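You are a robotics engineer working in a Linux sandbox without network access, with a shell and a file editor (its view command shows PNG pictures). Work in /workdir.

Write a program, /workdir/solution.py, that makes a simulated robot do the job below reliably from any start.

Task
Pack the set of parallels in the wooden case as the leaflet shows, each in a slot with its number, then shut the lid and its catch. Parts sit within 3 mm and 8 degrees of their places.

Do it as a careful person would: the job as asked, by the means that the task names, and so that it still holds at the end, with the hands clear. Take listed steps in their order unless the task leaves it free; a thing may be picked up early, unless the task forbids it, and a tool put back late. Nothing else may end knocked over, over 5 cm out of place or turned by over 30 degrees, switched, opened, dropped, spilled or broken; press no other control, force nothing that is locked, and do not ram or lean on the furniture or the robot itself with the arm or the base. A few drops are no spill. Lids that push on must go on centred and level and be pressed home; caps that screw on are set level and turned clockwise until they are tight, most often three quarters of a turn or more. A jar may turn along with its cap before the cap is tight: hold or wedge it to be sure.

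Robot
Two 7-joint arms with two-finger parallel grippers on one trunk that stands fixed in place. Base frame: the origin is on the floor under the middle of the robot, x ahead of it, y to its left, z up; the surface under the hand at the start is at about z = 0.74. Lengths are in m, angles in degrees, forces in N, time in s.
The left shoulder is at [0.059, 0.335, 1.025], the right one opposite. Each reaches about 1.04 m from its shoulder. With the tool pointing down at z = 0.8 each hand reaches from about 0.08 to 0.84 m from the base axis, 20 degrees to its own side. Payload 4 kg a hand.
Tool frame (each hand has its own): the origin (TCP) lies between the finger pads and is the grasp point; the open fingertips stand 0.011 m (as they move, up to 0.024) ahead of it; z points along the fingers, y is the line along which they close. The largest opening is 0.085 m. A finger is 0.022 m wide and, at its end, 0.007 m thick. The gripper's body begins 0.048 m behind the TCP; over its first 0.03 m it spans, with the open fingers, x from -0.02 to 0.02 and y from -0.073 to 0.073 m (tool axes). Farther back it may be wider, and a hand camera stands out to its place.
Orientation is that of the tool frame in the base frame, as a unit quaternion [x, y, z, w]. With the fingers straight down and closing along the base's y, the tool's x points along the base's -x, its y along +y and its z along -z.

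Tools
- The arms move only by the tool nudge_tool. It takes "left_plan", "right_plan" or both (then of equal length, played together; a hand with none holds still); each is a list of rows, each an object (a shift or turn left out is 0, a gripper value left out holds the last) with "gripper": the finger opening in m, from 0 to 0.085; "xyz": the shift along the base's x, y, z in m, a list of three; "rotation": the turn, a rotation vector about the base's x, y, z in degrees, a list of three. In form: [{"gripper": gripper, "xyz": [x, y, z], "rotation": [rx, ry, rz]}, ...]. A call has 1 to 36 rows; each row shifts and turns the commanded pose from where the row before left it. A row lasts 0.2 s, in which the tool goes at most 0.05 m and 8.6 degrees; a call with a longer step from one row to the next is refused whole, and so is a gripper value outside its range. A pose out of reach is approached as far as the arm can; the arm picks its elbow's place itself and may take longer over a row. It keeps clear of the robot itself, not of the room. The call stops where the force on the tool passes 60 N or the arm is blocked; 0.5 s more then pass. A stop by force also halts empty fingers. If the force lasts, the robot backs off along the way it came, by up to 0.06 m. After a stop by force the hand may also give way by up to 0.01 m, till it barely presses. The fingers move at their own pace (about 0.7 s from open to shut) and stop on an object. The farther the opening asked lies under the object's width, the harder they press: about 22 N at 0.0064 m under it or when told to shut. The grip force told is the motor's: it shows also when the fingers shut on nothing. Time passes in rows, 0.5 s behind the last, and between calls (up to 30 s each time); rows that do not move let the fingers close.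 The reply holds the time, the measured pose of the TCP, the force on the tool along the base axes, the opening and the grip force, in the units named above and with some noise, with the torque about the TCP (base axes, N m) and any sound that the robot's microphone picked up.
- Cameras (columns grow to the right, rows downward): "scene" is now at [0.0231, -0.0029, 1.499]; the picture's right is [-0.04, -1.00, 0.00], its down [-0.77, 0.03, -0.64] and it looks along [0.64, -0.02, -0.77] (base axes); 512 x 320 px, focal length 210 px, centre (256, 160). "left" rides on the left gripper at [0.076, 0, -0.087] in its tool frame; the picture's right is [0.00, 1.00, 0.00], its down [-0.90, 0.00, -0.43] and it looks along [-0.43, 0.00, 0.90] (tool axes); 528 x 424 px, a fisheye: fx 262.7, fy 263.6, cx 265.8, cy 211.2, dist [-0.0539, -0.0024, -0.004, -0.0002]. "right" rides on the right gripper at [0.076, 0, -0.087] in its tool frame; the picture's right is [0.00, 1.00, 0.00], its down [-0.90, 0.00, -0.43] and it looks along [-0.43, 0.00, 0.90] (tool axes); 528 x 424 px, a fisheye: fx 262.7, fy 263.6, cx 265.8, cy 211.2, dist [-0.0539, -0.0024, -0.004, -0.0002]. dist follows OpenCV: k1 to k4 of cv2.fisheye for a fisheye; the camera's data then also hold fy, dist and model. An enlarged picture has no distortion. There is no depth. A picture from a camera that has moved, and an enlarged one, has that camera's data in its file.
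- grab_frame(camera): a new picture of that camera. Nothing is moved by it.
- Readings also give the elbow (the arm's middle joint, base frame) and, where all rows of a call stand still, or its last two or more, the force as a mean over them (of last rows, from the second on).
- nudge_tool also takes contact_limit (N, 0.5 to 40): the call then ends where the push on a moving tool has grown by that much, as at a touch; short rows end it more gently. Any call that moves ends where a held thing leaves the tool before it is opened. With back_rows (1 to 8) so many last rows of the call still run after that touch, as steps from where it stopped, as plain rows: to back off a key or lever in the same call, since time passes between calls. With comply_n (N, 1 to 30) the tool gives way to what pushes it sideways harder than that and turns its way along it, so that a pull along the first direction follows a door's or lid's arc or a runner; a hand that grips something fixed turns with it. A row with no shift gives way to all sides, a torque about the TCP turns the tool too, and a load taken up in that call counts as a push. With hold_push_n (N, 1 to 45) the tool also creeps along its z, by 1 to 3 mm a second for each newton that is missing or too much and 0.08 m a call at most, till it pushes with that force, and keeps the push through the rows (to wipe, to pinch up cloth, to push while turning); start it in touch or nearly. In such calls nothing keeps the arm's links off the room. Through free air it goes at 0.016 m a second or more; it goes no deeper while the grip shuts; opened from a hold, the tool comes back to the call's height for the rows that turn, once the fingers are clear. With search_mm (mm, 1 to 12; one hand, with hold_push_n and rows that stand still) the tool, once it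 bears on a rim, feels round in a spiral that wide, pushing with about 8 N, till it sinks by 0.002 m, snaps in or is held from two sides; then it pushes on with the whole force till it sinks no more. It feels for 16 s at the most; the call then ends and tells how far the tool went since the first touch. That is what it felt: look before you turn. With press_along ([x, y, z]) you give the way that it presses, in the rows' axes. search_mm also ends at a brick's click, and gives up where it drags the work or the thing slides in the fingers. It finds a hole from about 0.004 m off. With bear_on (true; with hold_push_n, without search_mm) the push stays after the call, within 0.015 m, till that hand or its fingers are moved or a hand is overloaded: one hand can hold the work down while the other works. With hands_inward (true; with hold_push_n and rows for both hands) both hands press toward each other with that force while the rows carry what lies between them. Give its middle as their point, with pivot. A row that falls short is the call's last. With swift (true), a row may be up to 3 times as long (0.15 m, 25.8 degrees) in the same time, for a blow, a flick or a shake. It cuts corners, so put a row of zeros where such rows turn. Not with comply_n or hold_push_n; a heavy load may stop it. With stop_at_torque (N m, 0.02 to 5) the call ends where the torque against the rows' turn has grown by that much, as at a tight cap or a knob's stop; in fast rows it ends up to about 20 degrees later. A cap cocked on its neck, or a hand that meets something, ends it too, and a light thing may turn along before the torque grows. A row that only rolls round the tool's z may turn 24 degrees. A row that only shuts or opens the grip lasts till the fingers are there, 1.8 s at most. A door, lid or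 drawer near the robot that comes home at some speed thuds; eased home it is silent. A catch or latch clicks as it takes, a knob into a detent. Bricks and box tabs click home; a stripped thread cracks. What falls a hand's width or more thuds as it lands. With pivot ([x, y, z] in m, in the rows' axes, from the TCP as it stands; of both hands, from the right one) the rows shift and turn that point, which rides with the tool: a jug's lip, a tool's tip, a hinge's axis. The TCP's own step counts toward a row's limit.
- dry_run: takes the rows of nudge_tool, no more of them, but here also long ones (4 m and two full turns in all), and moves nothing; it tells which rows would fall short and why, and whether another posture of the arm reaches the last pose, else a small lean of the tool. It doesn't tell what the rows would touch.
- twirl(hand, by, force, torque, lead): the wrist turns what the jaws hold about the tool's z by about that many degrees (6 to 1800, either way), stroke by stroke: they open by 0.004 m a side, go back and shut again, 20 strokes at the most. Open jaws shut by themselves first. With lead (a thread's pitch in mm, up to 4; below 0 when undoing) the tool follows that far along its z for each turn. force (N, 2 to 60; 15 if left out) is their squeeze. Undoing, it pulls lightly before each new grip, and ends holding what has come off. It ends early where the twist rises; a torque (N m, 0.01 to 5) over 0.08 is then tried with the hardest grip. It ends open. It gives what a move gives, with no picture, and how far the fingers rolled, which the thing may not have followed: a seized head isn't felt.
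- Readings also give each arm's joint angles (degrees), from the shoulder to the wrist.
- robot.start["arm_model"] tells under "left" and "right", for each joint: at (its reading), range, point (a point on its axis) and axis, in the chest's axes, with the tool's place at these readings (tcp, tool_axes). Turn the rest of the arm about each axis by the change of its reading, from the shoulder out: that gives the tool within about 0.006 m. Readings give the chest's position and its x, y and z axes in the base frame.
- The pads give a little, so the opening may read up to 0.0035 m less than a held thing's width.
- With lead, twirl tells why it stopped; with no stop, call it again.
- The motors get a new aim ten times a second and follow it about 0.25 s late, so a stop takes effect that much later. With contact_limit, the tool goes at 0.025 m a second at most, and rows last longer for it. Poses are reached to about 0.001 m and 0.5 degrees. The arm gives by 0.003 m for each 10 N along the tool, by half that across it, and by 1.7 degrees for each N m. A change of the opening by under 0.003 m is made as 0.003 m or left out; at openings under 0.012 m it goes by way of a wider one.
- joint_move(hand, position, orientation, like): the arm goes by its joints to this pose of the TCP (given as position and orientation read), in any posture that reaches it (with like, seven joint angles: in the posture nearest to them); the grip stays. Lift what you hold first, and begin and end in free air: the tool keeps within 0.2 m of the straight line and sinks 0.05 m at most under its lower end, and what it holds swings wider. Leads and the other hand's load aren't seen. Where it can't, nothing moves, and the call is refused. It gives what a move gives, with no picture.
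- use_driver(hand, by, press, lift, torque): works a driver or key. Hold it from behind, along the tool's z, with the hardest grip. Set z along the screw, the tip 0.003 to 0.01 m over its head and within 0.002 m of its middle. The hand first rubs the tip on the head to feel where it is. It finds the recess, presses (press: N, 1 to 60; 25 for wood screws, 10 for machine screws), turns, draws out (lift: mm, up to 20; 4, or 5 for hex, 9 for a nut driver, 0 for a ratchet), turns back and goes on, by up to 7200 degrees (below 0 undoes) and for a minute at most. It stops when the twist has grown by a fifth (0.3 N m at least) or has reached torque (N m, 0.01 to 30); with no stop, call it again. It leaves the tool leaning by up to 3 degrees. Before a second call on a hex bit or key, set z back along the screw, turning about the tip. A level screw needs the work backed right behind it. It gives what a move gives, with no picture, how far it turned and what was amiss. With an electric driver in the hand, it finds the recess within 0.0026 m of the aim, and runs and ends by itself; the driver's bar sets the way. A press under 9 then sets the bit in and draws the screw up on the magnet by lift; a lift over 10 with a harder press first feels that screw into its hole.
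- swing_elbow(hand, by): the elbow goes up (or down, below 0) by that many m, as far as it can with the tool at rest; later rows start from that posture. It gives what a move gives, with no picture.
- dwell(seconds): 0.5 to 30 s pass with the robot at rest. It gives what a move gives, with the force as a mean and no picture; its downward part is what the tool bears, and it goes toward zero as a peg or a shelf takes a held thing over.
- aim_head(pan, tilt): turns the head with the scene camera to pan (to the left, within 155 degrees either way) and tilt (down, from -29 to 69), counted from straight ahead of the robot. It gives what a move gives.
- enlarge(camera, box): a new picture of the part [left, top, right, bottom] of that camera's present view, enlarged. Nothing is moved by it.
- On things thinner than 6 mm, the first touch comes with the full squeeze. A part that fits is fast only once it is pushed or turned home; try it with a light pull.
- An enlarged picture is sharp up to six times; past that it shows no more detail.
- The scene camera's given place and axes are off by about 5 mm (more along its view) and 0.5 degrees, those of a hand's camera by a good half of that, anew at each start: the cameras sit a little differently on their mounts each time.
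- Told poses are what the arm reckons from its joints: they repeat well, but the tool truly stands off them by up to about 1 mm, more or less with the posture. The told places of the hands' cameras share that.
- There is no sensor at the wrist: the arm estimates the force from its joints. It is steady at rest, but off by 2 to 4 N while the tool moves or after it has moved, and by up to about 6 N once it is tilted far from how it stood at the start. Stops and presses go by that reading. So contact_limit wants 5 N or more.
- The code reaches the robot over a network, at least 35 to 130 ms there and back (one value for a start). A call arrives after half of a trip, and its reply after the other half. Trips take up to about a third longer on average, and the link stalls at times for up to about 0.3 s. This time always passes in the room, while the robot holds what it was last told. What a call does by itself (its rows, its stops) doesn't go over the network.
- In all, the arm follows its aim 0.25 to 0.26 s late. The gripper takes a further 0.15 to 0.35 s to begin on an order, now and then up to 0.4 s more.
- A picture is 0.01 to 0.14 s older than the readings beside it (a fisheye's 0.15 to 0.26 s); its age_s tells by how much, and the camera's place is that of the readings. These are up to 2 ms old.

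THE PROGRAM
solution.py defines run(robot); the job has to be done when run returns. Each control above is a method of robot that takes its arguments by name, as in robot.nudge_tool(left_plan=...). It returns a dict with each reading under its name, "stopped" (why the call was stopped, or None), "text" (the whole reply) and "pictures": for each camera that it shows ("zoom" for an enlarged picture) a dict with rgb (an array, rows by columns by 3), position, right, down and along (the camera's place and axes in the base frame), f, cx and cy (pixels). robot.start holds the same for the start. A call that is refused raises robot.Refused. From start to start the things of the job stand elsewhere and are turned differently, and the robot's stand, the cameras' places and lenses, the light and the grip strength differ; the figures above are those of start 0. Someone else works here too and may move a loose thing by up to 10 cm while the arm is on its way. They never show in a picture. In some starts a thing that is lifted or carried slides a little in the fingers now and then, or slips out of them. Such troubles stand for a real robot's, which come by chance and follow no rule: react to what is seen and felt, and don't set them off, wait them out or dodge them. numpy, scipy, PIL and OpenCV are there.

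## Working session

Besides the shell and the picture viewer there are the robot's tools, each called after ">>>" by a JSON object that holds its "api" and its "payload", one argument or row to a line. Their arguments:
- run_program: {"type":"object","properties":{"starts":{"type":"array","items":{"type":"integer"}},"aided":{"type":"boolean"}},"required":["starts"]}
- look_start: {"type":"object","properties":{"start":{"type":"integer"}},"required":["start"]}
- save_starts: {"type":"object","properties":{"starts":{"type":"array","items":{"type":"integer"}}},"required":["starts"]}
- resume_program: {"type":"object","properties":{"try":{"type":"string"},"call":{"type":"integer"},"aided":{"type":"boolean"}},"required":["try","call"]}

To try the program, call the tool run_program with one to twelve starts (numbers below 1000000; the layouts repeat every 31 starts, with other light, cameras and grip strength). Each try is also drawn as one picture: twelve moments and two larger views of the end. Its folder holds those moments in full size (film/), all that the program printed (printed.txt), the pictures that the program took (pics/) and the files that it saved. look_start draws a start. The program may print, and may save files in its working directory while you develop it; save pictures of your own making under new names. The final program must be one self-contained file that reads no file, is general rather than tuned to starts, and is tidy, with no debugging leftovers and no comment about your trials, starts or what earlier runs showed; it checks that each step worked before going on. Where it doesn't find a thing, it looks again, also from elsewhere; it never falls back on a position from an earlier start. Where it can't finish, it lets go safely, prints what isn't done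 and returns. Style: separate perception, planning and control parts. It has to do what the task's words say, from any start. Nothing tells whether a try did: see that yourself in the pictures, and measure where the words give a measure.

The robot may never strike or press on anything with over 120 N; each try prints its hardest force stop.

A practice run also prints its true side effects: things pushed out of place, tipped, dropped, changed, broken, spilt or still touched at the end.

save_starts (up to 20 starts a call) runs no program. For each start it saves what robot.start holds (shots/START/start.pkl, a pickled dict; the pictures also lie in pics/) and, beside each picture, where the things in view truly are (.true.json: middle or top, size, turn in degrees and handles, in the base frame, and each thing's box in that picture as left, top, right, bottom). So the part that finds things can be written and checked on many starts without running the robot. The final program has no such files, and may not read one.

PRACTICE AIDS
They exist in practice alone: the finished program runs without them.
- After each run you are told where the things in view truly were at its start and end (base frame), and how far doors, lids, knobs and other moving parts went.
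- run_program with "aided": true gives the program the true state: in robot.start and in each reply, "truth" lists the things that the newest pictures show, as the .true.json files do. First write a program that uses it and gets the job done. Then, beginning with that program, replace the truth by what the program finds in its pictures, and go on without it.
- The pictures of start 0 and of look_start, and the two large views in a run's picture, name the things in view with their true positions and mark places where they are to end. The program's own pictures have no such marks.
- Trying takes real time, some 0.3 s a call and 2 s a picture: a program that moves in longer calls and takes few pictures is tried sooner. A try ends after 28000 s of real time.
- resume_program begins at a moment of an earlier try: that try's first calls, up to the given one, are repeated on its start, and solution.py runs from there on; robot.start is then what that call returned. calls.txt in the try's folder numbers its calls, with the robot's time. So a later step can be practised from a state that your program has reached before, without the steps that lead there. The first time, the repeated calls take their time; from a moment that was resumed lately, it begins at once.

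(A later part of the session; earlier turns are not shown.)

```bash
cd /workdir && wc -l src/* && cat src/00_head.py && cat src/22_plan_moves.py
```

```text
   262 src/00_head.py
   325 src/10_see.py
   424 src/12_see_parts.py
   292 src/20_plan.py
   544 src/22_plan_moves.py
   114 src/24_plan_case.py
   184 src/30_arm.py
   198 src/40_survey.py
   248 src/50_pack.py
   137 src/60_close.py
  2728 total
"""Packs a set of parallels into its wooden case, then shuts the lid and its catch.

The order is the leaflet's: oilstone and oil bottle, then the parallels from the tallest
pair (at the hinge) to the lowest, then the lid, then the catch.

The file has four parts: what is known of the things, perception, planning and control.
Lengths are in metres and angles in radians, but for the rows sent to the robot.
"""
import itertools
from contextlib import contextmanager
from dataclasses import dataclass, field, replace
from functools import cache, cached_property, partial

import cv2
import numpy as np
from numpy.lib.stride_tricks import sliding_window_view
from scipy.ndimage import uniform_filter
from scipy.optimize import least_squares, linear_sum_assignment
from scipy.sparse import csr_array
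from scipy.sparse.csgraph import dijkstra
from scipy.spatial.transform import Rotation

MM = 0.001
DEG = np.pi / 180
UP = np.array([0.0, 0.0, 1.0])


class Hopeless(Exception):
    """It is of no use, or not safe, to go on with the job."""


class Trouble(Exception):
    """A step did not work."""


class Missing(Trouble):
    """A search of the whole bench was in vain."""


class Lost(Trouble):
    """A part is no longer where it was known to be."""

    def __init__(self, kind, point, how):
        super().__init__(f'the {kind.name} {how}')
        self.kind, self.point = kind, point


class Slipped(Lost):
    """A part has left the fingers, which says nothing against the plan for it."""


# ======================================================================================
# The things and the robot
# ======================================================================================
TABLE_Z = 0.74

# The case's frame: origin in the middle of the insert's top, x along the slots, y to the hinge.
CASE_HALF, INSERT_HALF = np.array([137.3, 97.3]) * MM, np.array([124.6, 89.7]) * MM
CASE_HEIGHT = 28 * MM
INSERT_Z = TABLE_Z + CASE_HEIGHT
RECESS_DEPTH = 8 * MM
SLOT_X, SLOT_PITCH, SLOT_LENGTH, SLOT_WIDTH = 73.9 * MM, 22 * MM, 101.5 * MM, 4.8 * MM
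SLOT_LEAN = 7 * DEG                                     # how far a parallel can lean in its slot
SIZES = (46, 42, 38, 34, 30, 26, 22, 18)                # the slots' numbers, from the hinge on
SLOT_Y = {size: (3.5 - row) * SLOT_PITCH for row, size in enumerate(SIZES)}
POCKET_Y, POCKET_SIZE = -27.9 * MM, (17.7 * MM, 72.2 * MM)
HOLE_Y, HOLE_RADIUS = 52 * MM, 11.8 * MM
ARROW_SIZE = (6.4 * MM, 7.0 * MM)                       # the triangles beside each number
ARROWS = np.array([[side * SLOT_X + end * 21 * MM, y - 9 * MM, 0.0]
                   for side in (-1, 1) for end in (-1, 1) for y in SLOT_Y.values()])
HINGE = np.array([0.0, 99.0, 0.3]) * MM
LID_OPEN, LID_LENGTH, LID_DEPTH, LID_WALL = 100 * DEG, 196.5 * MM, 48 * MM, 7.5 * MM
HASP_PIVOT = np.array([198.7, 18.0]) * MM               # along the lid, and up from its rim
HASP_LENGTH, HASP_WIDTH = 38 * MM, 26 * MM
HASP_OPEN, HASP_STOP = 80 * DEG, 100 * DEG

RACK_SIZE, RACK_FLOOR_Z = np.array([264.0, 70.0, 15.0]) * MM, TABLE_Z + 7 * MM
FLOORS = np.array([TABLE_Z, RACK_FLOOR_Z, TABLE_Z + RACK_SIZE[2], INSERT_Z - RECESS_DEPTH, INSERT_Z])
LEAFLET_HEIGHT, LEAFLET_LEAN = 0.305, 30 * DEG
CAP_HEIGHT, BOTTLE_SHOULDER = 15 * MM, 19 * MM          # both down from the oil bottle's top

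UPPER_ARM, FOREARM, WRIST_TO_TCP = 0.4208, 0.3143, 0.3095
FINGER_WIDTH, FULL_OPENING = 22 * MM, 85 * MM
CAMERA_PLACE = np.array([0.0763, 0.0, -0.0866])         # in the tool's frame
CAMERA_AXES = np.array([[0.0, -0.9026, -0.4305], [1.0, 0.0, 0.0], [0.0, -0.4305, 0.9026]])


def unit(v):
    return v / np.linalg.norm(v, axis=-1, keepdims=True)


def wrap(angle, period=2 * np.pi):
    return (angle + period / 2) % period - period / 2


def turn(vector):
    """The rotation matrix of a rotation vector, or of several."""
    return Rotation.from_rotvec(vector).as_matrix()


def level_distance(a, b):
    return np.linalg.norm(a[:2] - b[:2])


def azimuth(v):
    return np.arctan2(v[..., 1], v[..., 0])


def heading(angle):
    return np.array([np.cos(angle), np.sin(angle), 0.0])


def upturn(way):
    """The least turn, as a rotation vector, that makes a direction point up."""
    return np.cross(way, UP) / np.sinc(np.arccos(np.clip(way[2], -1, 1)) / np.pi)


@dataclass
class Frame:
    """A rigid frame: its origin, and its axes as columns."""
    p: np.ndarray
    R: np.ndarray = field(default_factory=lambda: np.eye(3))

    @staticmethod
    def level(x, y, z, yaw=0.0):
        return Frame(np.array([x, y, z], float), turn(yaw * UP))

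    @property
    def yaw(self):
        return azimuth(self.R[:, 0])

    def __call__(self, points):
        return self.p + np.asarray(points) @ self.R.T

    def local(self, points):
        return (np.asarray(points) - self.p) @ self.R

    def __matmul__(self, other):
        return Frame(self(other.p), self.R @ other.R)

    def inverse(self):
        return Frame(-self.p @ self.R, self.R.T)

    def shifted(self, by):
        return Frame(self.p + by, self.R)

    def turned(self, vector, about):
        spin = turn(vector)
        return Frame(about + spin @ (self.p - about), spin @ self.R)


@dataclass
class Box:
    frame: Frame
    half: np.ndarray

    @staticmethod
    def spanning(frame, low, high):
        low, high = np.array(low, float), np.array(high, float)
        return Box(frame @ Frame((low + high) / 2), np.abs(high - low) / 2)

    def grown(self, by):
        return Box(self.frame, self.half + by)

    def distance(self, points):
        d = np.abs(self.frame.local(points)) - self.half
        return np.linalg.norm(np.maximum(d, 0), axis=-1) + np.minimum(d.max(axis=-1), 0)

    def entry(self, eye, ways):
        """At what multiple of each way a sight line from the eye enters the box; infinite if never."""
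        start, ways = self.frame.local(eye), ways @ self.frame.R + 1e-12
        near, far = (-start - np.sign(ways) * self.half) / ways, (np.sign(ways) * self.half - start) / ways
        near, far = np.maximum(near.max(axis=-1), 0), far.min(axis=-1)
        return np.where(near < far, near, np.inf)

    def hides(self, eye, points):
        return self.entry(eye, points - eye) < 1

    def points(self, step=np.inf):
        """Its corners, or points all through it."""
        ticks = [np.linspace(-h, h, int(2 * h / step) + 2) for h in self.half]
        return self.frame(np.array(list(itertools.product(*ticks))))


@dataclass(frozen=True)
class Kind:
    """A kind of part. Its frame has the origin in the middle of its top, and x along it."""
    name: str
    size: tuple             # length, width and height
    top: tuple              # length and width of the top face
    seats: tuple            # x, y and turn of its places in the case
    colours: tuple
    bevel: float = 0.0      # how far inside its true edges it seems to end
    is_round: bool = False

    @property
    def height(self):
        return self.size[2]

    def box(self, frame):
        return Box(frame @ Frame(-self.height / 2 * UP), np.array(self.size) / 2)

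    def seat(self, k):
        x, y, yaw = self.seats[k]
        return Frame.level(x, y, self.height - RECESS_DEPTH, yaw)


STONE = Kind('oilstone', (70 * MM, 16 * MM, 20 * MM), (70 * MM, 16 * MM),
             ((0, POCKET_Y, np.pi / 2),), ('stone', 'glare'), 0.35 * MM)
BOTTLE = Kind('oil bottle', (22 * MM, 22 * MM, 44 * MM), (12.4 * MM, 12.4 * MM),
              ((0, HOLE_Y, 0),), ('cap', 'oil'), is_round=True)
PARALLELS = {size: Kind(f'{size} mm parallel', (100 * MM, 4 * MM, size * MM), (100 * MM, 4 * MM),
                        ((-SLOT_X, y, 0), (SLOT_X, y, 0)), ('steel',), 0.15 * MM)
             for size, y in SLOT_Y.items()}
ALL_KINDS = (STONE, BOTTLE, *PARALLELS.values())

# How much redder and bluer than the green bench top things are, as logarithms.
HUES = {'bench': (0.0, 0.0), 'insert': (0.12, 0.13), 'steel': (0.24, 0.08), 'rack': (-0.05, 0.5),
        'wood': (0.48, -0.25), 'stone': (0.85, -0.28), 'cap': (0.8, 0.03), 'oil': (0.68, -0.58)}


@dataclass(eq=False)
class Part:
    kind: Kind
    frame: Frame
    seat: int = None        # which of its kind's seats it is packed in
    astray: bool = False    # whether it had to be searched for

    def box(self):
        return self.kind.box(self.frame)


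def case_box(case):
    return Box.spanning(case, np.r_[-CASE_HALF, -CASE_HEIGHT], np.r_[CASE_HALF, 0])


def lid_frame(case, angle):
    """The lid opened by `angle`: origin on the hinge, axes like the case's when it is shut."""
    return case @ Frame(HINGE, turn([-angle, 0.0, 0.0]))


def hasp_frame(case, lid, angle):
    """The hasp raised by `angle` from the lid's front: origin on its pivot, -y along it."""
    pivot = np.array([0.0, -HASP_PIVOT[0], HASP_PIVOT[1]])
    return lid_frame(case, lid) @ Frame(pivot, turn([np.pi / 2 - angle, 0.0, 0.0]))


def tip_reach(opening):
    """How far the fingertips stand ahead of the TCP; they swing back as the fingers open."""
    link, out = 57.2 * MM, opening / 2 - 5 * MM
    return 24 * MM - 0.93 * (link - np.sqrt(link ** 2 - out ** 2))


def finger_boxes(tool, opening):
    """The two fingers, the links behind them and the palm."""
    gap, tip = opening / 2 / MM + 0.3, tip_reach(opening) / MM
    spans = np.array([[[-12, gap, tip - 40], [12, gap + 14, tip + 1]],
                      [[-20, gap, -80], [20, gap + 40, tip - 40]],
                      [[-20, 0, -80], [20, 40, -50]]]) * MM
    return [Box.spanning(tool @ Frame.level(0, 0, 0, side), *span) for side in (0, np.pi) for span in spans]


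# ---- what stands on the bench ---------------------------------------------------------
@dataclass
class Bench:
    top: Box
    racks: list
    leaflets: list
    case: Frame
    parts: list = field(default_factory=list)
    lid: float = LID_OPEN
    former: list = field(default_factory=list)      # parts as they lay when they were taken

    def place_case(self, case):
        self.case = case
        for part in self.parts:
            if part.seat is not None:
                part.frame = case @ part.kind.seat(part.seat)

    def with_case_at(self, case):
        bench = replace(self, parts=[replace(part) for part in self.parts])
        bench.place_case(case)
        return bench

    def loose(self, *kinds):
        return [part for part in self.parts if part.seat is None and (not kinds or part.kind in kinds)]

    def packed(self, *kinds):
        return [part for part in self.parts if part.seat is not None and (not kinds or part.kind in kinds)]

    def count(self, kind):
        return sum(part.kind is kind for part in self.parts)

    def missing(self):
        """The kinds of block of which not all are known."""
        return [kind for kind in (STONE, *PARALLELS.values()) if self.count(kind) < len(kind.seats)]

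    def free_seats(self, kind):
        return sorted(set(range(len(kind.seats))) - {part.seat for part in self.packed(kind)})

    def take(self, part):
        """Strikes a part off; its place stays as a hint for searches."""
        self.parts.remove(part)
        self.former.append(part)

    def with_part_at(self, part, frame):
        return replace(self, parts=[p for p in self.parts if p is not part] + [Part(part.kind, frame)])

    def note(self, kind, frame):
        """Adds a part that was searched for; it may have come to rest in its seat."""
        for seat in self.free_seats(kind):
            place = self.case @ kind.seat(seat)
            ends = np.outer([-0.5, 0.5], [0, 0, 0] if kind.is_round else [kind.size[0], 0, 0])
            misses = [np.abs(like(ends) - place(ends)).max() for like in like_frames(kind, frame)]
            if min(misses) < 2 * MM and frame.R[2, 2] > np.cos(6 * DEG):
                return self.parts.append(Part(kind, place, seat))
        self.parts.append(Part(kind, frame, astray=True))

    def lid_boxes(self):
        return [box.grown(3 * MM) for box in lid_boxes(self.case, self.lid)]

    def screens(self, without=None):
        """What may hide a part from a camera."""
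        others = [part.box().grown(MM) for part in self.parts if part is not without]
        return self.lid_boxes() + self.leaflets + others

    def furniture(self):
        return self.fixtures() + [case_box(self.case)] + lid_boxes(self.case, self.lid)

    def fixtures(self):
        return [rack_box(rack) for rack in self.racks] + self.leaflets

    def boxes(self, without=None, lid=True, sunk=0.0):
        """Everything that a hand must keep clear of; the case and the racks maybe sunk a little."""
        (x, y, _), edge = self.top.frame.p, self.top.half[1] + 40 * MM
        floor = Frame.level(x, y, TABLE_Z)
        around = [Box.spanning(floor, [-self.top.half[0], -1, -0.2], [1, 1, 0]),
                  Box.spanning(floor, [-self.top.half[0], edge, 0], [1, 1, 0.08]),
                  Box.spanning(floor, [-self.top.half[0], -1, 0], [1, -edge, 0.08])]
        holders = [rack_box(rack.shifted(-sunk * UP)) for rack in self.racks]
        holders.append(case_box(self.case.shifted(-sunk * UP)))
        return (around + holders + self.leaflets + (self.lid_boxes() if lid else [])
                + [part.box() for part in self.parts if part is not without])

    def hazard(self, points, scatter=12 * MM):
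        """How bad it would be to drop a part at the points; best is low over the bare bench."""
        seated = [self.case.local(part.frame.p)[1] for part in self.parts
                  if part.seat is not None and part.kind not in (STONE, BOTTLE)]
        (x, y), height = CASE_HALF, points[..., 2] - TABLE_Z
        clutter = [(8, Box.spanning(self.case, [-x, min(seated + [y]), -1], [x, y, 1])),
                   (20, Box.spanning(self.case, [-x, y, -1], [x, y + 85 * MM, 1])),
                   (1, Box(self.case, np.r_[x, y, 1])), *[(15, box) for box in self.leaflets],
                   *[(4, Box(rack, np.array([RACK_SIZE[0] / 2, 50 * MM, 1]))) for rack in self.racks]]
        scatter = scatter + 0.15 * np.maximum(height - 0.05, 0)
        near = sum(weight * np.exp(-np.maximum(box.distance(points), 0) / (1.5 * scatter))
                   for weight, box in clutter)
        edge = 60 / (1 + np.exp(np.minimum(-self.top.distance(points) / scatter - 1.5, 20)))
        return near + edge + 30 * height + 150 * np.maximum(points[..., 0] - 0.76, 0)

    def gates(self):
        """Poses in which a hand may take a load past the ends of the open lid, but for their height."""
        return np.array([np.r_[self.case([end * (CASE_HALF[0] + gap * MM), y * MM, 0.0]),
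                               wrap(self.case.yaw, np.pi) + yaw * DEG, -end * lean * DEG * self.case.R[:2, 0]]
                         for end, gap, y, yaw, lean in itertools.product(
< truncated lines 377-550 >
...bench.top.distance(swept).max(axis=1)
    if min(room[0] for room in rooms) < -4 * MM and abs(unit(shift) @ part.frame.R[:, 0]) < 0.95:
        return False                # it stands in a groove
    return (all(room.min() > min(room[0], 0) - 1.5 * MM for room in rooms)
            and outside[-1] < max(outside[0], -0.06))


def slide_clear(bench, part):
    """The least level shift after which a part can be lifted without catching the lid; or None."""
    rising = part.box().points(5 * MM) + np.linspace(0, LIFT + 8 * MM, 8)[:, None, None] * UP
    ways = [heading(part.frame.yaw + a * DEG) for a in (0, 180, 90, 270, 45, 135, 225, 315)]
    for shift in [0 * UP] + [length * MM * way for length in range(20, 81, 15) for way in ways]:
        room = gaps(rising + shift, lid_boxes(bench.case, bench.lid)).min(axis=1)
        needed = 8 * MM if shift.any() else min(max(room[0], 0) - MM, 6 * MM)
        if room[1:].min() > needed and (not shift.any() or can_slide(bench, part, shift)):
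            return shift
    return None


def takings(reach, bench, part, grips):
    slide = slide_clear(bench, part)
    if slide is None:
        return [(np.inf, part.frame)] * len(grips)
    shifts = np.linspace(0 * UP, slide, 3 if slide.any() else 1)
    return best_turns(reach, part.kind, part.frame, grips, bench.boxes(without=part), shifts)


def door_shift(case, goal):
    """From a seat to where the hand is free to rise, out from under the open lid."""
    return case.R @ np.array([0.0, min(0.0, 48 * MM - case.local(goal.p)[1]), DOOR])


def placings(reach, bench, part, goal, grips):
    door = door_shift(bench.case, goal) if case_box(bench.case).distance(goal.p) < 0.04 else DOOR * UP
    shifts = np.array([0 * UP, HOVER * UP, (HOVER * UP + door) / 2, door])
    return best_turns(reach, part.kind, goal, grips, bench.boxes(without=part), shifts, [0])


def way_in(kind, goal, end):
    """The frames by which a part enters its seat: over it, the corner at one end in, and level."""
    corner = np.array([end * kind.size[0] / 2, 0.0, -kind.height])

    def stage(inset, depth, rise):
        tilted = Frame(np.zeros(3)).turned([0.0, end * rise * MM / kind.size[0], 0.0], corner)
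        return goal @ tilted.shifted([-end * inset * MM, 0.0, RECESS_DEPTH - depth * MM])

    if kind.is_round:
        return [stage(0, depth, 0) for depth in (-2.5, 2, 3, 3.5)]
    depth, push = (5, 2.2) if kind is STONE else (3.5, 1.2)
    return [stage(4, -2.5, 4 + depth), stage(4, depth, 4 + depth), stage(-push, depth, 4 + depth),
            stage(-1.2, 3.5, 0)]


def plan_insertion(reach, kind, goal, held):
    """The tool's frames on a held part's way in, by an end for which the arm has the range."""
    ways = [[stage @ held.inverse() for stage in way_in(kind, goal, end)] for end in (1, -1)]
    return max(ways, key=lambda tools: min(*reach.slack([reach.pose(tool) for tool in tools]), 0.3))


def moves_between(reach, bench, parts, goals, grips):
    """The best move of one arm for each of some like parts to each goal: {seat: frame}."""
    ends = {seat: placings(reach, bench, parts[0], goal, grips) for seat, goal in goals.items()}
    for part in parts:
        starts = takings(reach, bench, part, grips)
        for seat, end in ends.items():
            far = abs(part.frame.p[1] - reach.shoulder[1]) - 2 * stands_in(part, goals[seat])
            move = cheapest(Move(reach, part, grip, start, goal, seat, grip.cost + take + place + far)
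                            for grip, (take, start), (place, goal) in zip(grips, starts, end))
            if move is not None:
                yield move


def stands_in(part, place):
    """Whether a part is down in a place, if only leaning."""
    offset = place.local(part.frame([0.0, 0.0, -part.kind.height])) + part.kind.height * UP
    return np.abs(offset).max() < 2.5 * MM and part.frame.R[2, 2] > np.cos(SLOT_LEAN + 2 * DEG)


def seat_goals(bench, part):
    """The frames of the free seats for a part, but for those on which something else lies."""
    kind, others = part.kind, [other.box() for other in bench.loose() if other is not part]
    goals = {seat: bench.case @ kind.seat(seat) for seat in bench.free_seats(kind)}
    return {seat: goal for seat, goal in goals.items()
            if all(box.distance(kind.box(goal).points(4 * MM)).min() > 0 for box in others)}


def has_open_seat(reaches, bench, part):
    """Whether a hand could put a part into a seat, once it had it."""
    return any(np.isfinite(cost) for reach in reaches for goal in seat_goals(bench, part).values()
               for cost, _ in placings(reach, bench, part, goal, top_grips(part.kind)))


def plan_moves(reaches, bench, parts, grips):
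    """The cheapest moves that bring some like parts, or one of them, into free seats."""
    goals = seat_goals(bench, parts[0])
    moves = [move for reach in reaches for move in moves_between(reach, bench, parts, goals, grips)]
    for count in range(min(len(parts), len(goals)), 0, -1):
        sets = [some for some in itertools.combinations(moves, count)
                if len({move.part for move in some}) == len({move.seat for move in some}) == count]
        if sets:
            return list(min(sets, key=lambda some: sum(move.cost for move in some)))
    return []


def go_straight(reaches, bench, kind):
    """Whether all loose parts of a kind can be brought straight to their seats."""
    parts = bench.loose(kind)
    return not parts or len(plan_moves(reaches, bench, parts, top_grips(kind))) == len(parts)


def on_bench(kind, frame):
    """The frame raised or lowered till the part touches the bench."""
    return frame.shifted((TABLE_Z - kind.box(frame).points()[:, 2].min()) * UP)


def on_its_side(kind, frame):
    """The frame in which a part lies on the bench, if it turns as little as need be."""
    frame = max(like_frames(kind, frame), key=lambda like: like.R[2, 1])
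    return on_bench(kind, frame.turned(upturn(frame.R[:, 1]), kind.box(frame).frame.p))


def free_spots(bench, kind, frame):
    """Frames in which to put a part down on the bench, tilted like a given one; the handiest first."""
    rest = on_bench(kind, frame).shifted(-kind.box(frame).frame.p * [1, 1, 0])
    spots = [Frame.level(x, y, 0.0, yaw * DEG) @ rest for x in np.arange(0.42, 0.8, 0.04)
             for y in np.arange(-0.48, 0.49, 0.04) for yaw in (0, 90, 180, 270)]
    points = np.array([kind.box(spot).points(25 * MM) for spot in spots])
    room = np.minimum(gaps(points, bench.boxes()[1:]), -bench.top.distance(points) - 30 * MM).min(axis=1)
    costs = [np.linalg.norm(spot.p - frame.p) + 2 * abs(spot.p[0] - 0.55) for spot in spots]
    return [spots[k] for k in np.argsort(costs + np.exp(-room / (25 * MM))) if room[k] > 25 * MM]


def plan_relay(reaches, bench, part):
    """A move to a free place on the bench, for a part that can't go straight into the case."""
    grips = all_top_grips(part.kind) + long_grips(part.kind)
    able = [reach for reach in reaches
            if any(np.isfinite(cost) for cost, _ in takings(reach, bench, part, grips))]
    for goal in free_spots(bench, part.kind, Frame(part.frame.p))[:32] if able else []:
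        later = bench.with_part_at(part, goal)
        if plan_moves(reaches, later, later.parts[-1:], top_grips(part.kind)):
            move = cheapest(move for reach in able
                            for move in moves_between(reach, bench, [part], {None: goal}, grips))
            if move is not None:
                return move
    return None


def meeting_frames(bench, move):
    """Frames in the air for a held part, in which that hand and one on its top lean apart."""
    places = np.array(list(itertools.product((0.44, 0.52, 0.6), (-0.2, -0.1, 0, 0.1, 0.2),
                                             TABLE_Z + np.array([0.1, 0.15, 0.22, 0.3, 0.38]))))
    places = places[gaps(places, bench.boxes(without=move.part)) > 75 * MM]
    wrist = -move.grip.tool.R[:, 2]
    tilted = Frame(np.zeros(3), turn(upturn(unit(wrist + UP))))
    yaw = np.sign(move.reach.shoulder[1]) * np.pi / 2 - azimuth(tilted.R @ wrist)
    return [Frame.level(*place, yaw + more * DEG) @ tilted for place in places for more in range(-60, 61, 30)]


def plan_onward(taker, bench, move):
    """The same move ended in the air, with the way in which another arm takes over there."""
    part, kind, boxes = move.part, move.part.kind, bench.boxes(without=move.part)
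    frames, grips = meeting_frames(bench, move), top_grips(kind, [0, 20], offsets_along(kind)[:5])
    ends = {seat: placings(taker, bench, part, goal, grips) for seat, goal in seat_goals(bench, part).items()}

    def costs(reach, grip):
        tools = [frame @ grip.tool for frame in frames]
        poses = np.array([reach.pose(tool) for tool in tools])
        righting = np.min([reach.slack(poses * [1, 1, 1, 1, k, k]) for k in np.arange(0, 1, 0.15)], axis=0)
        return (rate(reach, tools, ways_out(tools, [0, 40 * MM]), hand_balls(grip.opening), boxes)
                + 10 * (righting < 0))

    back = replace(grips[0], tool=Frame.level(0, 0, 0, np.pi) @ grips[0].tool)
    rough = (costs(move.reach, move.grip) + np.minimum(costs(taker, grips[0]), costs(taker, back))
             + [3 * (frame.p[2] - TABLE_Z) + np.linalg.norm(frame.p - part.frame.p) for frame in frames])
    for k in np.argsort(rough)[:min(6, np.isfinite(rough).sum())]:
        giver = move.reach.boxes(frames[k] @ move.grip.tool, move.grip.opening)
        starts = best_turns(taker, kind, frames[k], grips, boxes + giver, [0 * UP])
        onward = cheapest(Move(taker, part, grip, start, goal, seat, grip.cost + 2 * take + place)
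                          for seat, end in ends.items()
                          for grip, (take, start), (place, goal) in zip(grips, starts, end))
        if onward is not None:
            return replace(move, goal=frames[k], cost=move.cost + rough[k] + onward.cost, onward=onward)
    return None


def plan_handover(reaches, bench, part):
    """A move that rights a lying part: one hand lifts it, and the other takes it by its top."""
    on_end = abs(part.frame.R[2, 0]) > 0.4 and not part.kind.is_round
    grips, plans = side_grips(part) + (end_grips(part.kind) if on_end else []), []
    for giver, taker in (reaches, reaches[::-1]):
        moves = [Move(giver, part, grip, start, None, None, grip.cost + cost)
                 for grip, (cost, start) in zip(grips, takings(giver, bench, part, grips)) if cost < np.inf]
        plans += [plan_onward(taker, bench, move) for move in sorted(moves, key=lambda move: move.cost)[:4]]
    return cheapest(plans)


def plan_rescue(reaches, bench, part):
    """A move, if there is any, that brings a part nearer to being packed, however it lies."""
    if part.frame.R[2, 2] < np.cos(55 * DEG):
        return plan_handover(reaches, bench, part)
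    return (cheapest(plan_moves(reaches, bench, [part], all_top_grips(part.kind)))
            or plan_relay(reaches, bench, part) or plan_handover(reaches, bench, part))


def fingertips_at(point, way):
    """Frames of the shut fingers, square to a way, with the lowest spot of their tips at a point."""
    yaws = azimuth(way) + np.arange(0, 360, 45) * DEG
    leans = [np.zeros(2)] + [lean * DEG * heading(yaw)[:2] for lean in (20, 40, 55) for yaw in yaws]
    return [Frame(point - axes @ np.r_[-np.tanh(10 * axes[2, :2]) * [11 * MM, 7 * MM], tip_reach(0.0)], axes)
            for axes in pose_axes([np.r_[point, yaw, lean] for yaw in yaws[::2] for lean in leans])]


def nudges(reaches, bench, part, shift):
    """Ways to shift a part with the shut fingers."""
    box, way, flatness = part.box(), unit(shift), abs(part.frame.R[2, 1])
    points, middle = box.points(5 * MM), box.frame.p
    ahead = (points - middle) @ way
    rear, behind = points[ahead < ahead.min() + 10 * MM, 2], middle + (ahead.min() - NUDGE_GAP) * way
    touches = [(np.r_[behind[:2], z], False, 1 - np.abs(way @ part.frame.R).max())
               for z in (rear.min() + 1.5 * MM, rear.max() - 8 * MM)]
    if flatness > 0.8 and not part.kind.is_round:
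        eyes = middle + UP + np.outer([0, 0.4 * ahead.max()], way)
        touches += [(eye - box.entry(eye, -UP) * UP, True, 1 - flatness)
                    for eye in eyes if box.hides(eye, eye - 2 * UP)]
    for reach, (point, on_top, slant) in itertools.product(reaches, touches):
        tools = fingertips_at(point, way)
        path = np.linspace(0 * way, shift if on_top else shift + NUDGE_GAP * way, 7)
        costs = rate(reach, tools, np.vstack([path, path[::6] + LIFT * UP]), hand_balls(0.0),
                     bench.boxes(without=part)) + [1 + tool.R[2, 2] + 5 * slant for tool in tools]
        yield Nudge(reach, part, tools[costs.argmin()], path[-1], on_top, costs.min())


def plan_nudge(reaches, bench, part):
    """The shortest shove after which a hand can take a part; else one to a freer place; or None."""
    points, others = part.box().points(10 * MM), []
    beside = min(bench.parts, key=lambda other: (other is part, other.box().distance(points).min()))
    yaws = np.r_[part.frame.yaw + np.arange(0, 360, 30) * DEG, beside.frame.yaw, beside.frame.yaw + np.pi]
    for length in (0.03, 0.05, 0.08, 0.13, 0.2):
        shoves = [cheapest(nudges(reaches, bench, part, shift))
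                  for shift in (length * heading(yaw) for yaw in yaws) if can_slide(bench, part, shift)]
        for shove in sorted(filter(None, shoves), key=lambda shove: shove.cost):
            frame = part.frame.shifted(0.8 * length * unit(shove.shift))
            middle = part.kind.box(frame).frame.p
            if gaps(np.r_[middle[:2], TABLE_Z + 5 * MM], bench.furniture()) > 0:
                frame = on_its_side(part.kind, frame)
            later = bench.with_part_at(part, frame)
            if plan_rescue(reaches, later, later.parts[-1]):
                return shove
            others.append(replace(shove, cost=bench.hazard(middle)))
    return cheapest(shove for shove in others if shove.cost < bench.hazard(part.box().frame.p))


def plan_next(reaches, bench, kind):
    """Moves, any of which may be the next, toward packing a kind.

    Whatever lies loose on the case comes first, and then the strays of that kind.
    """
    first = [part for part in bench.loose() if case_box(bench.case).distance(part.box().frame.p) < 0.03]
    rest = [part for part in bench.loose(kind) if part not in first]
    for parts in [[part] for part in first + rest if part.astray] + [[p for p in rest if not p.astray]]:
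        upright = [part for part in parts if part.frame.R[2, 2] > np.cos(55 * DEG)]
        moves = (upright and plan_moves(reaches, bench, upright, top_grips(upright[0].kind))
                 or list(filter(None, (plan_rescue(reaches, bench, part) for part in parts))))
        if moves:
            return moves
    stuck = first + [part for part in rest if has_open_seat(reaches, bench, part)]
    return list(filter(None, (plan_nudge(reaches, bench, part) for part in stuck)))
```

```bash
cd /workdir && cat src/20_plan.py
```

```text
# ======================================================================================
# Planning
# ======================================================================================
# A pose is [x, y, z, yaw, lean x, lean y]: the TCP, the way the camera stands out from an
# upright tool, and the way and angle by which the fingers then swing out of the vertical.
FINGERS_DOWN = np.diag([1.0, -1.0, -1.0])
CLEARANCE, TRUNK_ROOM = 20 * MM, 0.15


def pose_axes(poses):
    poses = np.atleast_2d(poses)
    zero = np.zeros(len(poses))
    lean = turn(np.c_[poses[:, 5], -poses[:, 4], zero])
    return lean @ turn(np.c_[zero, zero, poses[:, 3]]) @ FINGERS_DOWN


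def pose_frame(pose):
    return Frame(np.array(pose[:3]), pose_axes(pose)[0])


def frame_pose(frame, near_yaw):
    along = frame.R[:, 2]
    lean = along[:2] / np.sinc(np.arccos(np.clip(-along[2], -1, 1)) / np.pi)
    yaw = azimuth(turn([-lean[1], lean[0], 0.0]) @ frame.R[:, 0])
    return np.r_[frame.p, near_yaw + wrap(yaw - near_yaw), lean]


def pose_distance(a, b):
    d = np.asarray(b) - a
    return (np.linalg.norm(d[..., :3], axis=-1) + 0.06 * np.abs(d[..., 3])
            + 0.15 * np.linalg.norm(d[..., 4:], axis=-1))


def between(a, b, step=0.012):
    return np.linspace(a, b, int(pose_distance(a, b) / step) + 2)


def wall_boxes(case):
    inner = np.roll(rectangle(*INSERT_HALF), 1, axis=0)
    return [Box.spanning(case, a - CASE_HEIGHT * UP, b) for a, b in zip(rectangle(*CASE_HALF), inner)]


def lid_boxes(case, angle):
    """The hollow lid and, last, the hasp that stands out from its front."""
    lid, x, y, z = lid_frame(case, angle), CASE_HALF[0], -LID_LENGTH, LID_DEPTH
    spans = [([-x, y, z - LID_WALL], [x, 0, z]), ([-x, y, 0], [x, y + LID_WALL, z]),
             ([-x, -LID_WALL, 0], [x, 0, z]), ([-x, y, 0], [LID_WALL - x, 0, z]),
             ([x - LID_WALL, y, 0], [x, 0, z]),
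             ([-HASP_WIDTH / 2, y - HASP_LENGTH - 3 * MM, 8 * MM], [HASP_WIDTH / 2, y, 30 * MM])]
    return [Box.spanning(lid, low, high) for low, high in spans]


def hand_balls(opening, width=np.inf):
    """The gripper, its camera and the wrist as balls [x, y, z, radius] in the tool's frame.

    With a width, the pads are also taken as they stand when shut on something that wide.
    """
    g, tip = opening / 2 / MM, tip_reach(opening) / MM
    balls = []
    for s in (-1, 1):
        for x, y in itertools.product((-7.5, 0, 7.5), {g, min(g, width / 2 / MM)}):
            balls += [[x, s * (y + 3.5), tip - z, 3.5] for z in (3.5, 12, 22, 33)]
        balls += [[0, s * (g + 6), tip - z, 8] for z in (13, 23, 33)]
        knuckle = np.array([50 + 0.25 * g, -71 - 0.3 * g])
        for t in np.linspace(0, 1, 6):
            y, z = (1 - t) * np.array([g + 10, tip - 48]) + t * knuckle
            balls += [[x, s * y, z, 12] for x in (-6, 6)]
        balls += [[x, s * (8 + 0.4 * g), -45, 10] for x in (-10, 10)]
        balls += [[50, s * y, -160, 22] for y in (10, 30)]
    balls += [[0, 0, -z, 41] for z in (90, 115, 135)]
    balls += [[0, 0, -z, 48] for z in (170, 200, 230, 260, 290, 315)]
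    balls += [[84, 0, -100, 21], [60, 0, -118, 14]]
    return np.array(balls) * MM


def ways_out(tools, distances):
    """Shifts that draw each tool off what it has between its fingers, as steeply as can be."""
    across = np.array([tool.R[:, 1] for tool in tools])
    return unit(UP + 1e-9 - across * across[:, 2:])[:, None] * np.array(distances)[:, None]


class Reach:
    """Where one arm can put its tool, with the elbow held up, and what it would touch there."""

    def __init__(self, shoulder):
        self.shoulder = np.array(shoulder)

    def outward(self, point):
        return azimuth(np.asarray(point)[..., :3] - self.shoulder)

    def pose(self, frame):
        return frame_pose(frame, self.outward(frame.p))

    def joints(self, poses, axes):
        wrist = poses[:, :3] - WRIST_TO_TCP * axes[:, :, 2]
        span = np.linalg.norm(wrist - self.shoulder, axis=1, keepdims=True)
        along = (wrist - self.shoulder) / span
        foot = np.minimum((UPPER_ARM ** 2 - FOREARM ** 2 + span ** 2) / (2 * span), UPPER_ARM)
        rise = np.sqrt(UPPER_ARM ** 2 - foot ** 2)
        return self.shoulder + foot * along + rise * unit(UP - along * along[:, 2:]), wrist

    def slack(self, poses):
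        """The least room to a joint's end; 1 is ample, and below 0 is too near."""
        poses = np.atleast_2d(poses)
        axes = pose_axes(poses)
        elbow, wrist = self.joints(poses, axes)
        forearm = unit(wrist - elbow)
        x, y, z = np.einsum('ni,nij->jn', forearm, axes)
        bend, roll = np.arccos(np.clip(z, -1, 1)), np.arctan2(y, x)
        planes = unit(np.cross(forearm, [self.shoulder - elbow, axes[:, :, 2]]) + 1e-9)
        twist = np.arccos(np.clip(np.sum(planes[0] * planes[1], axis=1), -1, 1))
        span = np.linalg.norm(wrist - self.shoulder, axis=1)
        wound = np.abs(poses[:, 3] - self.outward(wrist))
        return np.min([(0.724 - span) / 0.03, (span - 0.28) / 0.03,
                       (np.linalg.norm(wrist[:, :2], axis=1) - TRUNK_ROOM) / 0.03,
                       (112 * DEG - bend) / (10 * DEG), (bend - 15 * DEG) / (10 * DEG),
                       (125 * DEG - twist) / (20 * DEG), (160 * DEG - np.abs(roll)) / (20 * DEG),
                       (170 * DEG - wound) / (20 * DEG)], axis=0)

    def clearance(self, poses, balls, boxes):
        """The least distance of the hand's balls, and of the arm, from the boxes (to 40 mm)."""
        poses = np.atleast_2d(poses)
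        axes = pose_axes(poses)
        elbow, wrist = self.joints(poses, axes)
        share = np.linspace(0, 1, 7)[:, None]
        hand = poses[:, None, :3] + balls[:, :3] @ axes.transpose(0, 2, 1)
        arm = np.concatenate([elbow[:, None] + share * (end - elbow)[:, None]
                              for end in (wrist, self.shoulder)], axis=1)
        least = np.full(len(poses), 40 * MM)
        for points, radii in ((hand, balls[:, 3]), (arm, np.full(arm.shape[1], 55 * MM))):
            middles = points.mean(axis=0)
            sizes = np.linalg.norm(points - middles, axis=-1).max(axis=0) + radii
            for box in boxes:
                near = box.distance(middles) < sizes + 40 * MM
                if near.any():
                    gaps = box.distance(points[:, near]) - radii[near]
                    least = np.minimum(least, gaps.min(axis=1))
        return least

    def boxes(self, tool, opening):
        """The arm with its tool at a frame, as boxes for the other arm to keep clear of."""
        (elbow,), (wrist,) = self.joints(tool.p[None], tool.R[None])
        spans = np.array([[[-42, -72, -135], [42, 72, -80]], [[40, -22, -132], [106, 22, -78]],
                          [[-48, -52, -360], [73, 52, -135]]]) * MM
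        limbs = [Box(frame_along((elbow + end) / 2, unit(end - elbow)),
                     np.array([np.linalg.norm(end - elbow) / 2, 0, 0]) + 55 * MM)
                 for end in (wrist, self.shoulder)]
        return finger_boxes(tool, opening) + [Box.spanning(tool, *span) for span in spans] + limbs

    def leaned(self, poses):
        """The poses, leaned away from the shoulder by as little more as the arm needs."""
        out = np.c_[0 * poses[:, :4], unit(poses[:, :2] - self.shoulder[:2])]
        tries = poses + np.arange(0, 50, 5)[:, None, None] * DEG * out
        slack = self.slack(tries.reshape(-1, 6)).reshape(tries.shape[:2])
        return tries[np.minimum(slack, 0.4).argmax(axis=0), np.arange(len(poses))]


def lowest_clear(reach, poses, heights, balls, boxes):
    """The poses, each at the first of some heights at which it is clear and within reach."""
    found = []
    for height in heights:
        poses[:, 2] = TABLE_Z + height
        tries = reach.leaned(poses)
        usable = reach.slack(tries) > 0
        for some in (slice(first, first + 40) for first in range(0, len(tries), 40)):
            usable[some] &= reach.clearance(tries[some], balls, boxes) > CLEARANCE + 3 * MM
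        found.extend(tries[usable])
        poses = poses[~usable]
        if usable.all():
            break
    return found


def cheapest_way(nodes, cost, is_free):
    """The way from the first node to the second, or None; steps are checked only as needed."""
    lengths = pose_distance(nodes[:, None], nodes)
    near = lengths <= np.sort(lengths, axis=1)[:, :45][:, -1:]
    pairs = np.argwhere(near | near.T)
    graph = csr_array((cost(*nodes[pairs.T]) + 0.01, tuple(pairs.T)))
    for _ in range(400):
        onward, path = dijkstra(graph, indices=1, return_predecessors=True)[1], [0]
        while path[-1] > 1 or len(path) == 1:
            path.append(onward[path[-1]])
        if path[-1] != 1:
            return None
        blocked = [(b, a) for a, b in zip(path, path[1:]) if not is_free(tuple(nodes[a]), tuple(nodes[b]))]
        if not blocked:
            return list(nodes[path])
        graph[tuple(np.transpose(blocked))] = np.inf
    return None


def find_route(reach, start, goal, balls, boxes, hazard=None, gates=None):
    """Poses that lead from start to goal clear of the boxes, by a roadmap.

    A way's cost is its length, weighted by the hazard at its points if that is given.
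    The gates are poses worth trying in narrow places.
    """
    ends = np.array([start, goal])
    room = np.minimum(reach.clearance(ends, balls, boxes) - 1.5 * MM, CLEARANCE)
    slack = np.minimum(reach.slack(ends) - 0.15, 0.0)

    @cache
    def is_free(a, b):
        poses = between(a, b)
        near = pose_distance(ends[:, None], poses[None])
        needed = np.minimum((room[:, None] + 0.12 * near).min(axis=0), CLEARANCE)
        least = np.minimum((slack[:, None] + 1.5 * near).min(axis=0), 0.0)
        return np.all(reach.slack(poses) >= least) and np.all(reach.clearance(poses, balls, boxes) >= needed)

    def cost(a, b):
        weights = 1.0 if hazard is None else 1 + hazard(np.linspace(a, b, 9)[1::2, ..., :3]).mean(axis=0)
        return pose_distance(a, b) * weights

    def shortened(way):
        if len(way) < 2:
            return []
        sums = np.cumsum(cost(np.array(way[:-1]), np.array(way[1:])))
        k = next((k for k in range(len(way) - 1, 1, -1)
                  if cost(way[0], way[k]) < 1.1 * sums[k - 1] and is_free(tuple(way[0]), tuple(way[k]))), 1)
        return [way[k]] + shortened(way[k:])

    if is_free(tuple(start), tuple(goal)) and (hazard is None or pose_distance(start, goal) < 0.12):
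        return [goal]
    backs = -pose_axes(ends)[:, :, 2]
    exits = [end + np.r_[length * way, 0, 0, 0] for length in (0.015, 0.035, 0.07, 0.14, 0.25)
             for end, way in zip([*ends, *ends], [UP, UP, *unit(backs + 0.01)])]
    exits += list(reach.leaned(np.array(exits) * [1, 1, 1, 1, 0, 0]))
    nodes = [start, goal, *np.array(exits)[reach.clearance(exits, balls, boxes) > min(room)]]
    lowest, random = (balls[:, 2] + balls[:, 3]).max() + CLEARANCE, np.random.default_rng(1)
    low = [] if hazard is None else [(400, 0.1, (5, 20, 35, 60, 130, 240))]
    high = [(50, 0.1, (100, 180, 260)), (80, 0.15, (240, 320)), (150, 0.2, (60, 190, 330))]
    if gates is not None:
        nodes += lowest_clear(reach, gates, lowest + np.array([5, 20, 35, 60]) * MM, balls, boxes)
    for count, spread, heights in low + 2 * high:
        poses = start + random.uniform(-0.1, 1.1, (count, 1)).clip(0, 1) * (goal - start)
        poses[:, [0, 1, 3]] += random.normal(0, spread, (count, 3)) * [1.3, 0.6, 4]
        poses[:, 4:] *= random.uniform(-0.5, 1.5, (count, 1)).clip(0, 1)
        nodes += lowest_clear(reach, poses[np.lexsort((poses[:, 0], poses[:, 1] // 0.1))],
                              lowest + np.array(heights) * MM, balls, boxes)
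        way = cheapest_way(np.array(nodes), cost, is_free)
        if way:
            return shortened(way)
    raise Trouble('no clear way for the arm')


def overlook(reach, x, y):
    """The pose that puts a hand's camera high over a place of the bench, or as near as it gets."""
    eye = np.array([x, y, TABLE_Z + 0.45])
    out = heading(reach.outward(eye))
    poses = np.array([np.r_[eye - back * out, 0.0, 20 * DEG * out[:2]] for back in np.arange(0, 0.3, 0.02)])
    poses[:, :3] -= pose_axes(poses) @ CAMERA_PLACE
    return poses[np.minimum(reach.slack(poses), 0.0).argmax()]


def eyes_over(point, height):
    """Places for a camera about straight over a point, each with a cost."""
    return eyes_around(point, height, [np.zeros(3)]) + [
        (eye, cost + 0.08) for eye, cost in eyes_around(point, height, slant=0.25)]


def eyes_around(point, height, sides=None, slant=0.42):
    """Places for a camera that looks down on a point at a slant from some sides."""
    sides = [heading(a * DEG) for a in range(0, 360, 60)] if sides is None else sides
    return [(point + more * height * (UP + slant * side), 0.4 * (more - 1))
            for side in sides for more in (1, 1.3, 1.7)]


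def vantages(reach, now, points, eyes, balls, boxes, screens, yaws=None):
    """Poses from which the hand's camera looks down on the points, the handiest first."""
    out = reach.outward(points.mean(axis=0))
    yaws = out + np.arange(-150, 151, 30) * DEG if yaws is None else yaws
    marks = np.vstack([points, points.mean(axis=0) + 0.3 * (points - points.mean(axis=0))])
    hidden = [np.any([box.hides(eye, marks) for box in screens], axis=0) for eye, _ in eyes]
    eyes = [(eye, cost + lost.mean()) for (eye, cost), lost in zip(eyes, hidden)
            if lost[len(points):].mean() < 0.55]
    table = [np.r_[eye, out + wrap(yaw - out), lean * DEG * heading(out)[:2], cost + 0.003 * lean]
             for (eye, cost), yaw, lean in itertools.product(eyes, yaws, range(0, 41, 10))]
    if not table:
        return
    poses, costs = np.array(table)[:, :6], np.array(table)[:, 6]
    axes = pose_axes(poses)
    rays = unit((points[None] - poses[:, None, :3]) @ (axes @ CAMERA_AXES))
    shown = np.mean((rays[..., 2] > np.cos(52 * DEG)) & (np.abs(rays[..., 1] + 0.24) < 0.42), axis=1)
    poses[:, :3] -= axes @ CAMERA_PLACE
    costs = costs + 0.3 * pose_distance(now, poses) + 0.5 * (1 - shown)
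    usable = np.flatnonzero((reach.slack(poses) > 0.2) & (shown > 0.6))
    for k in usable[np.argsort(costs[usable])]:
        if reach.clearance(poses[k], balls, boxes)[0] > CLEARANCE:
            yield poses[k]
```

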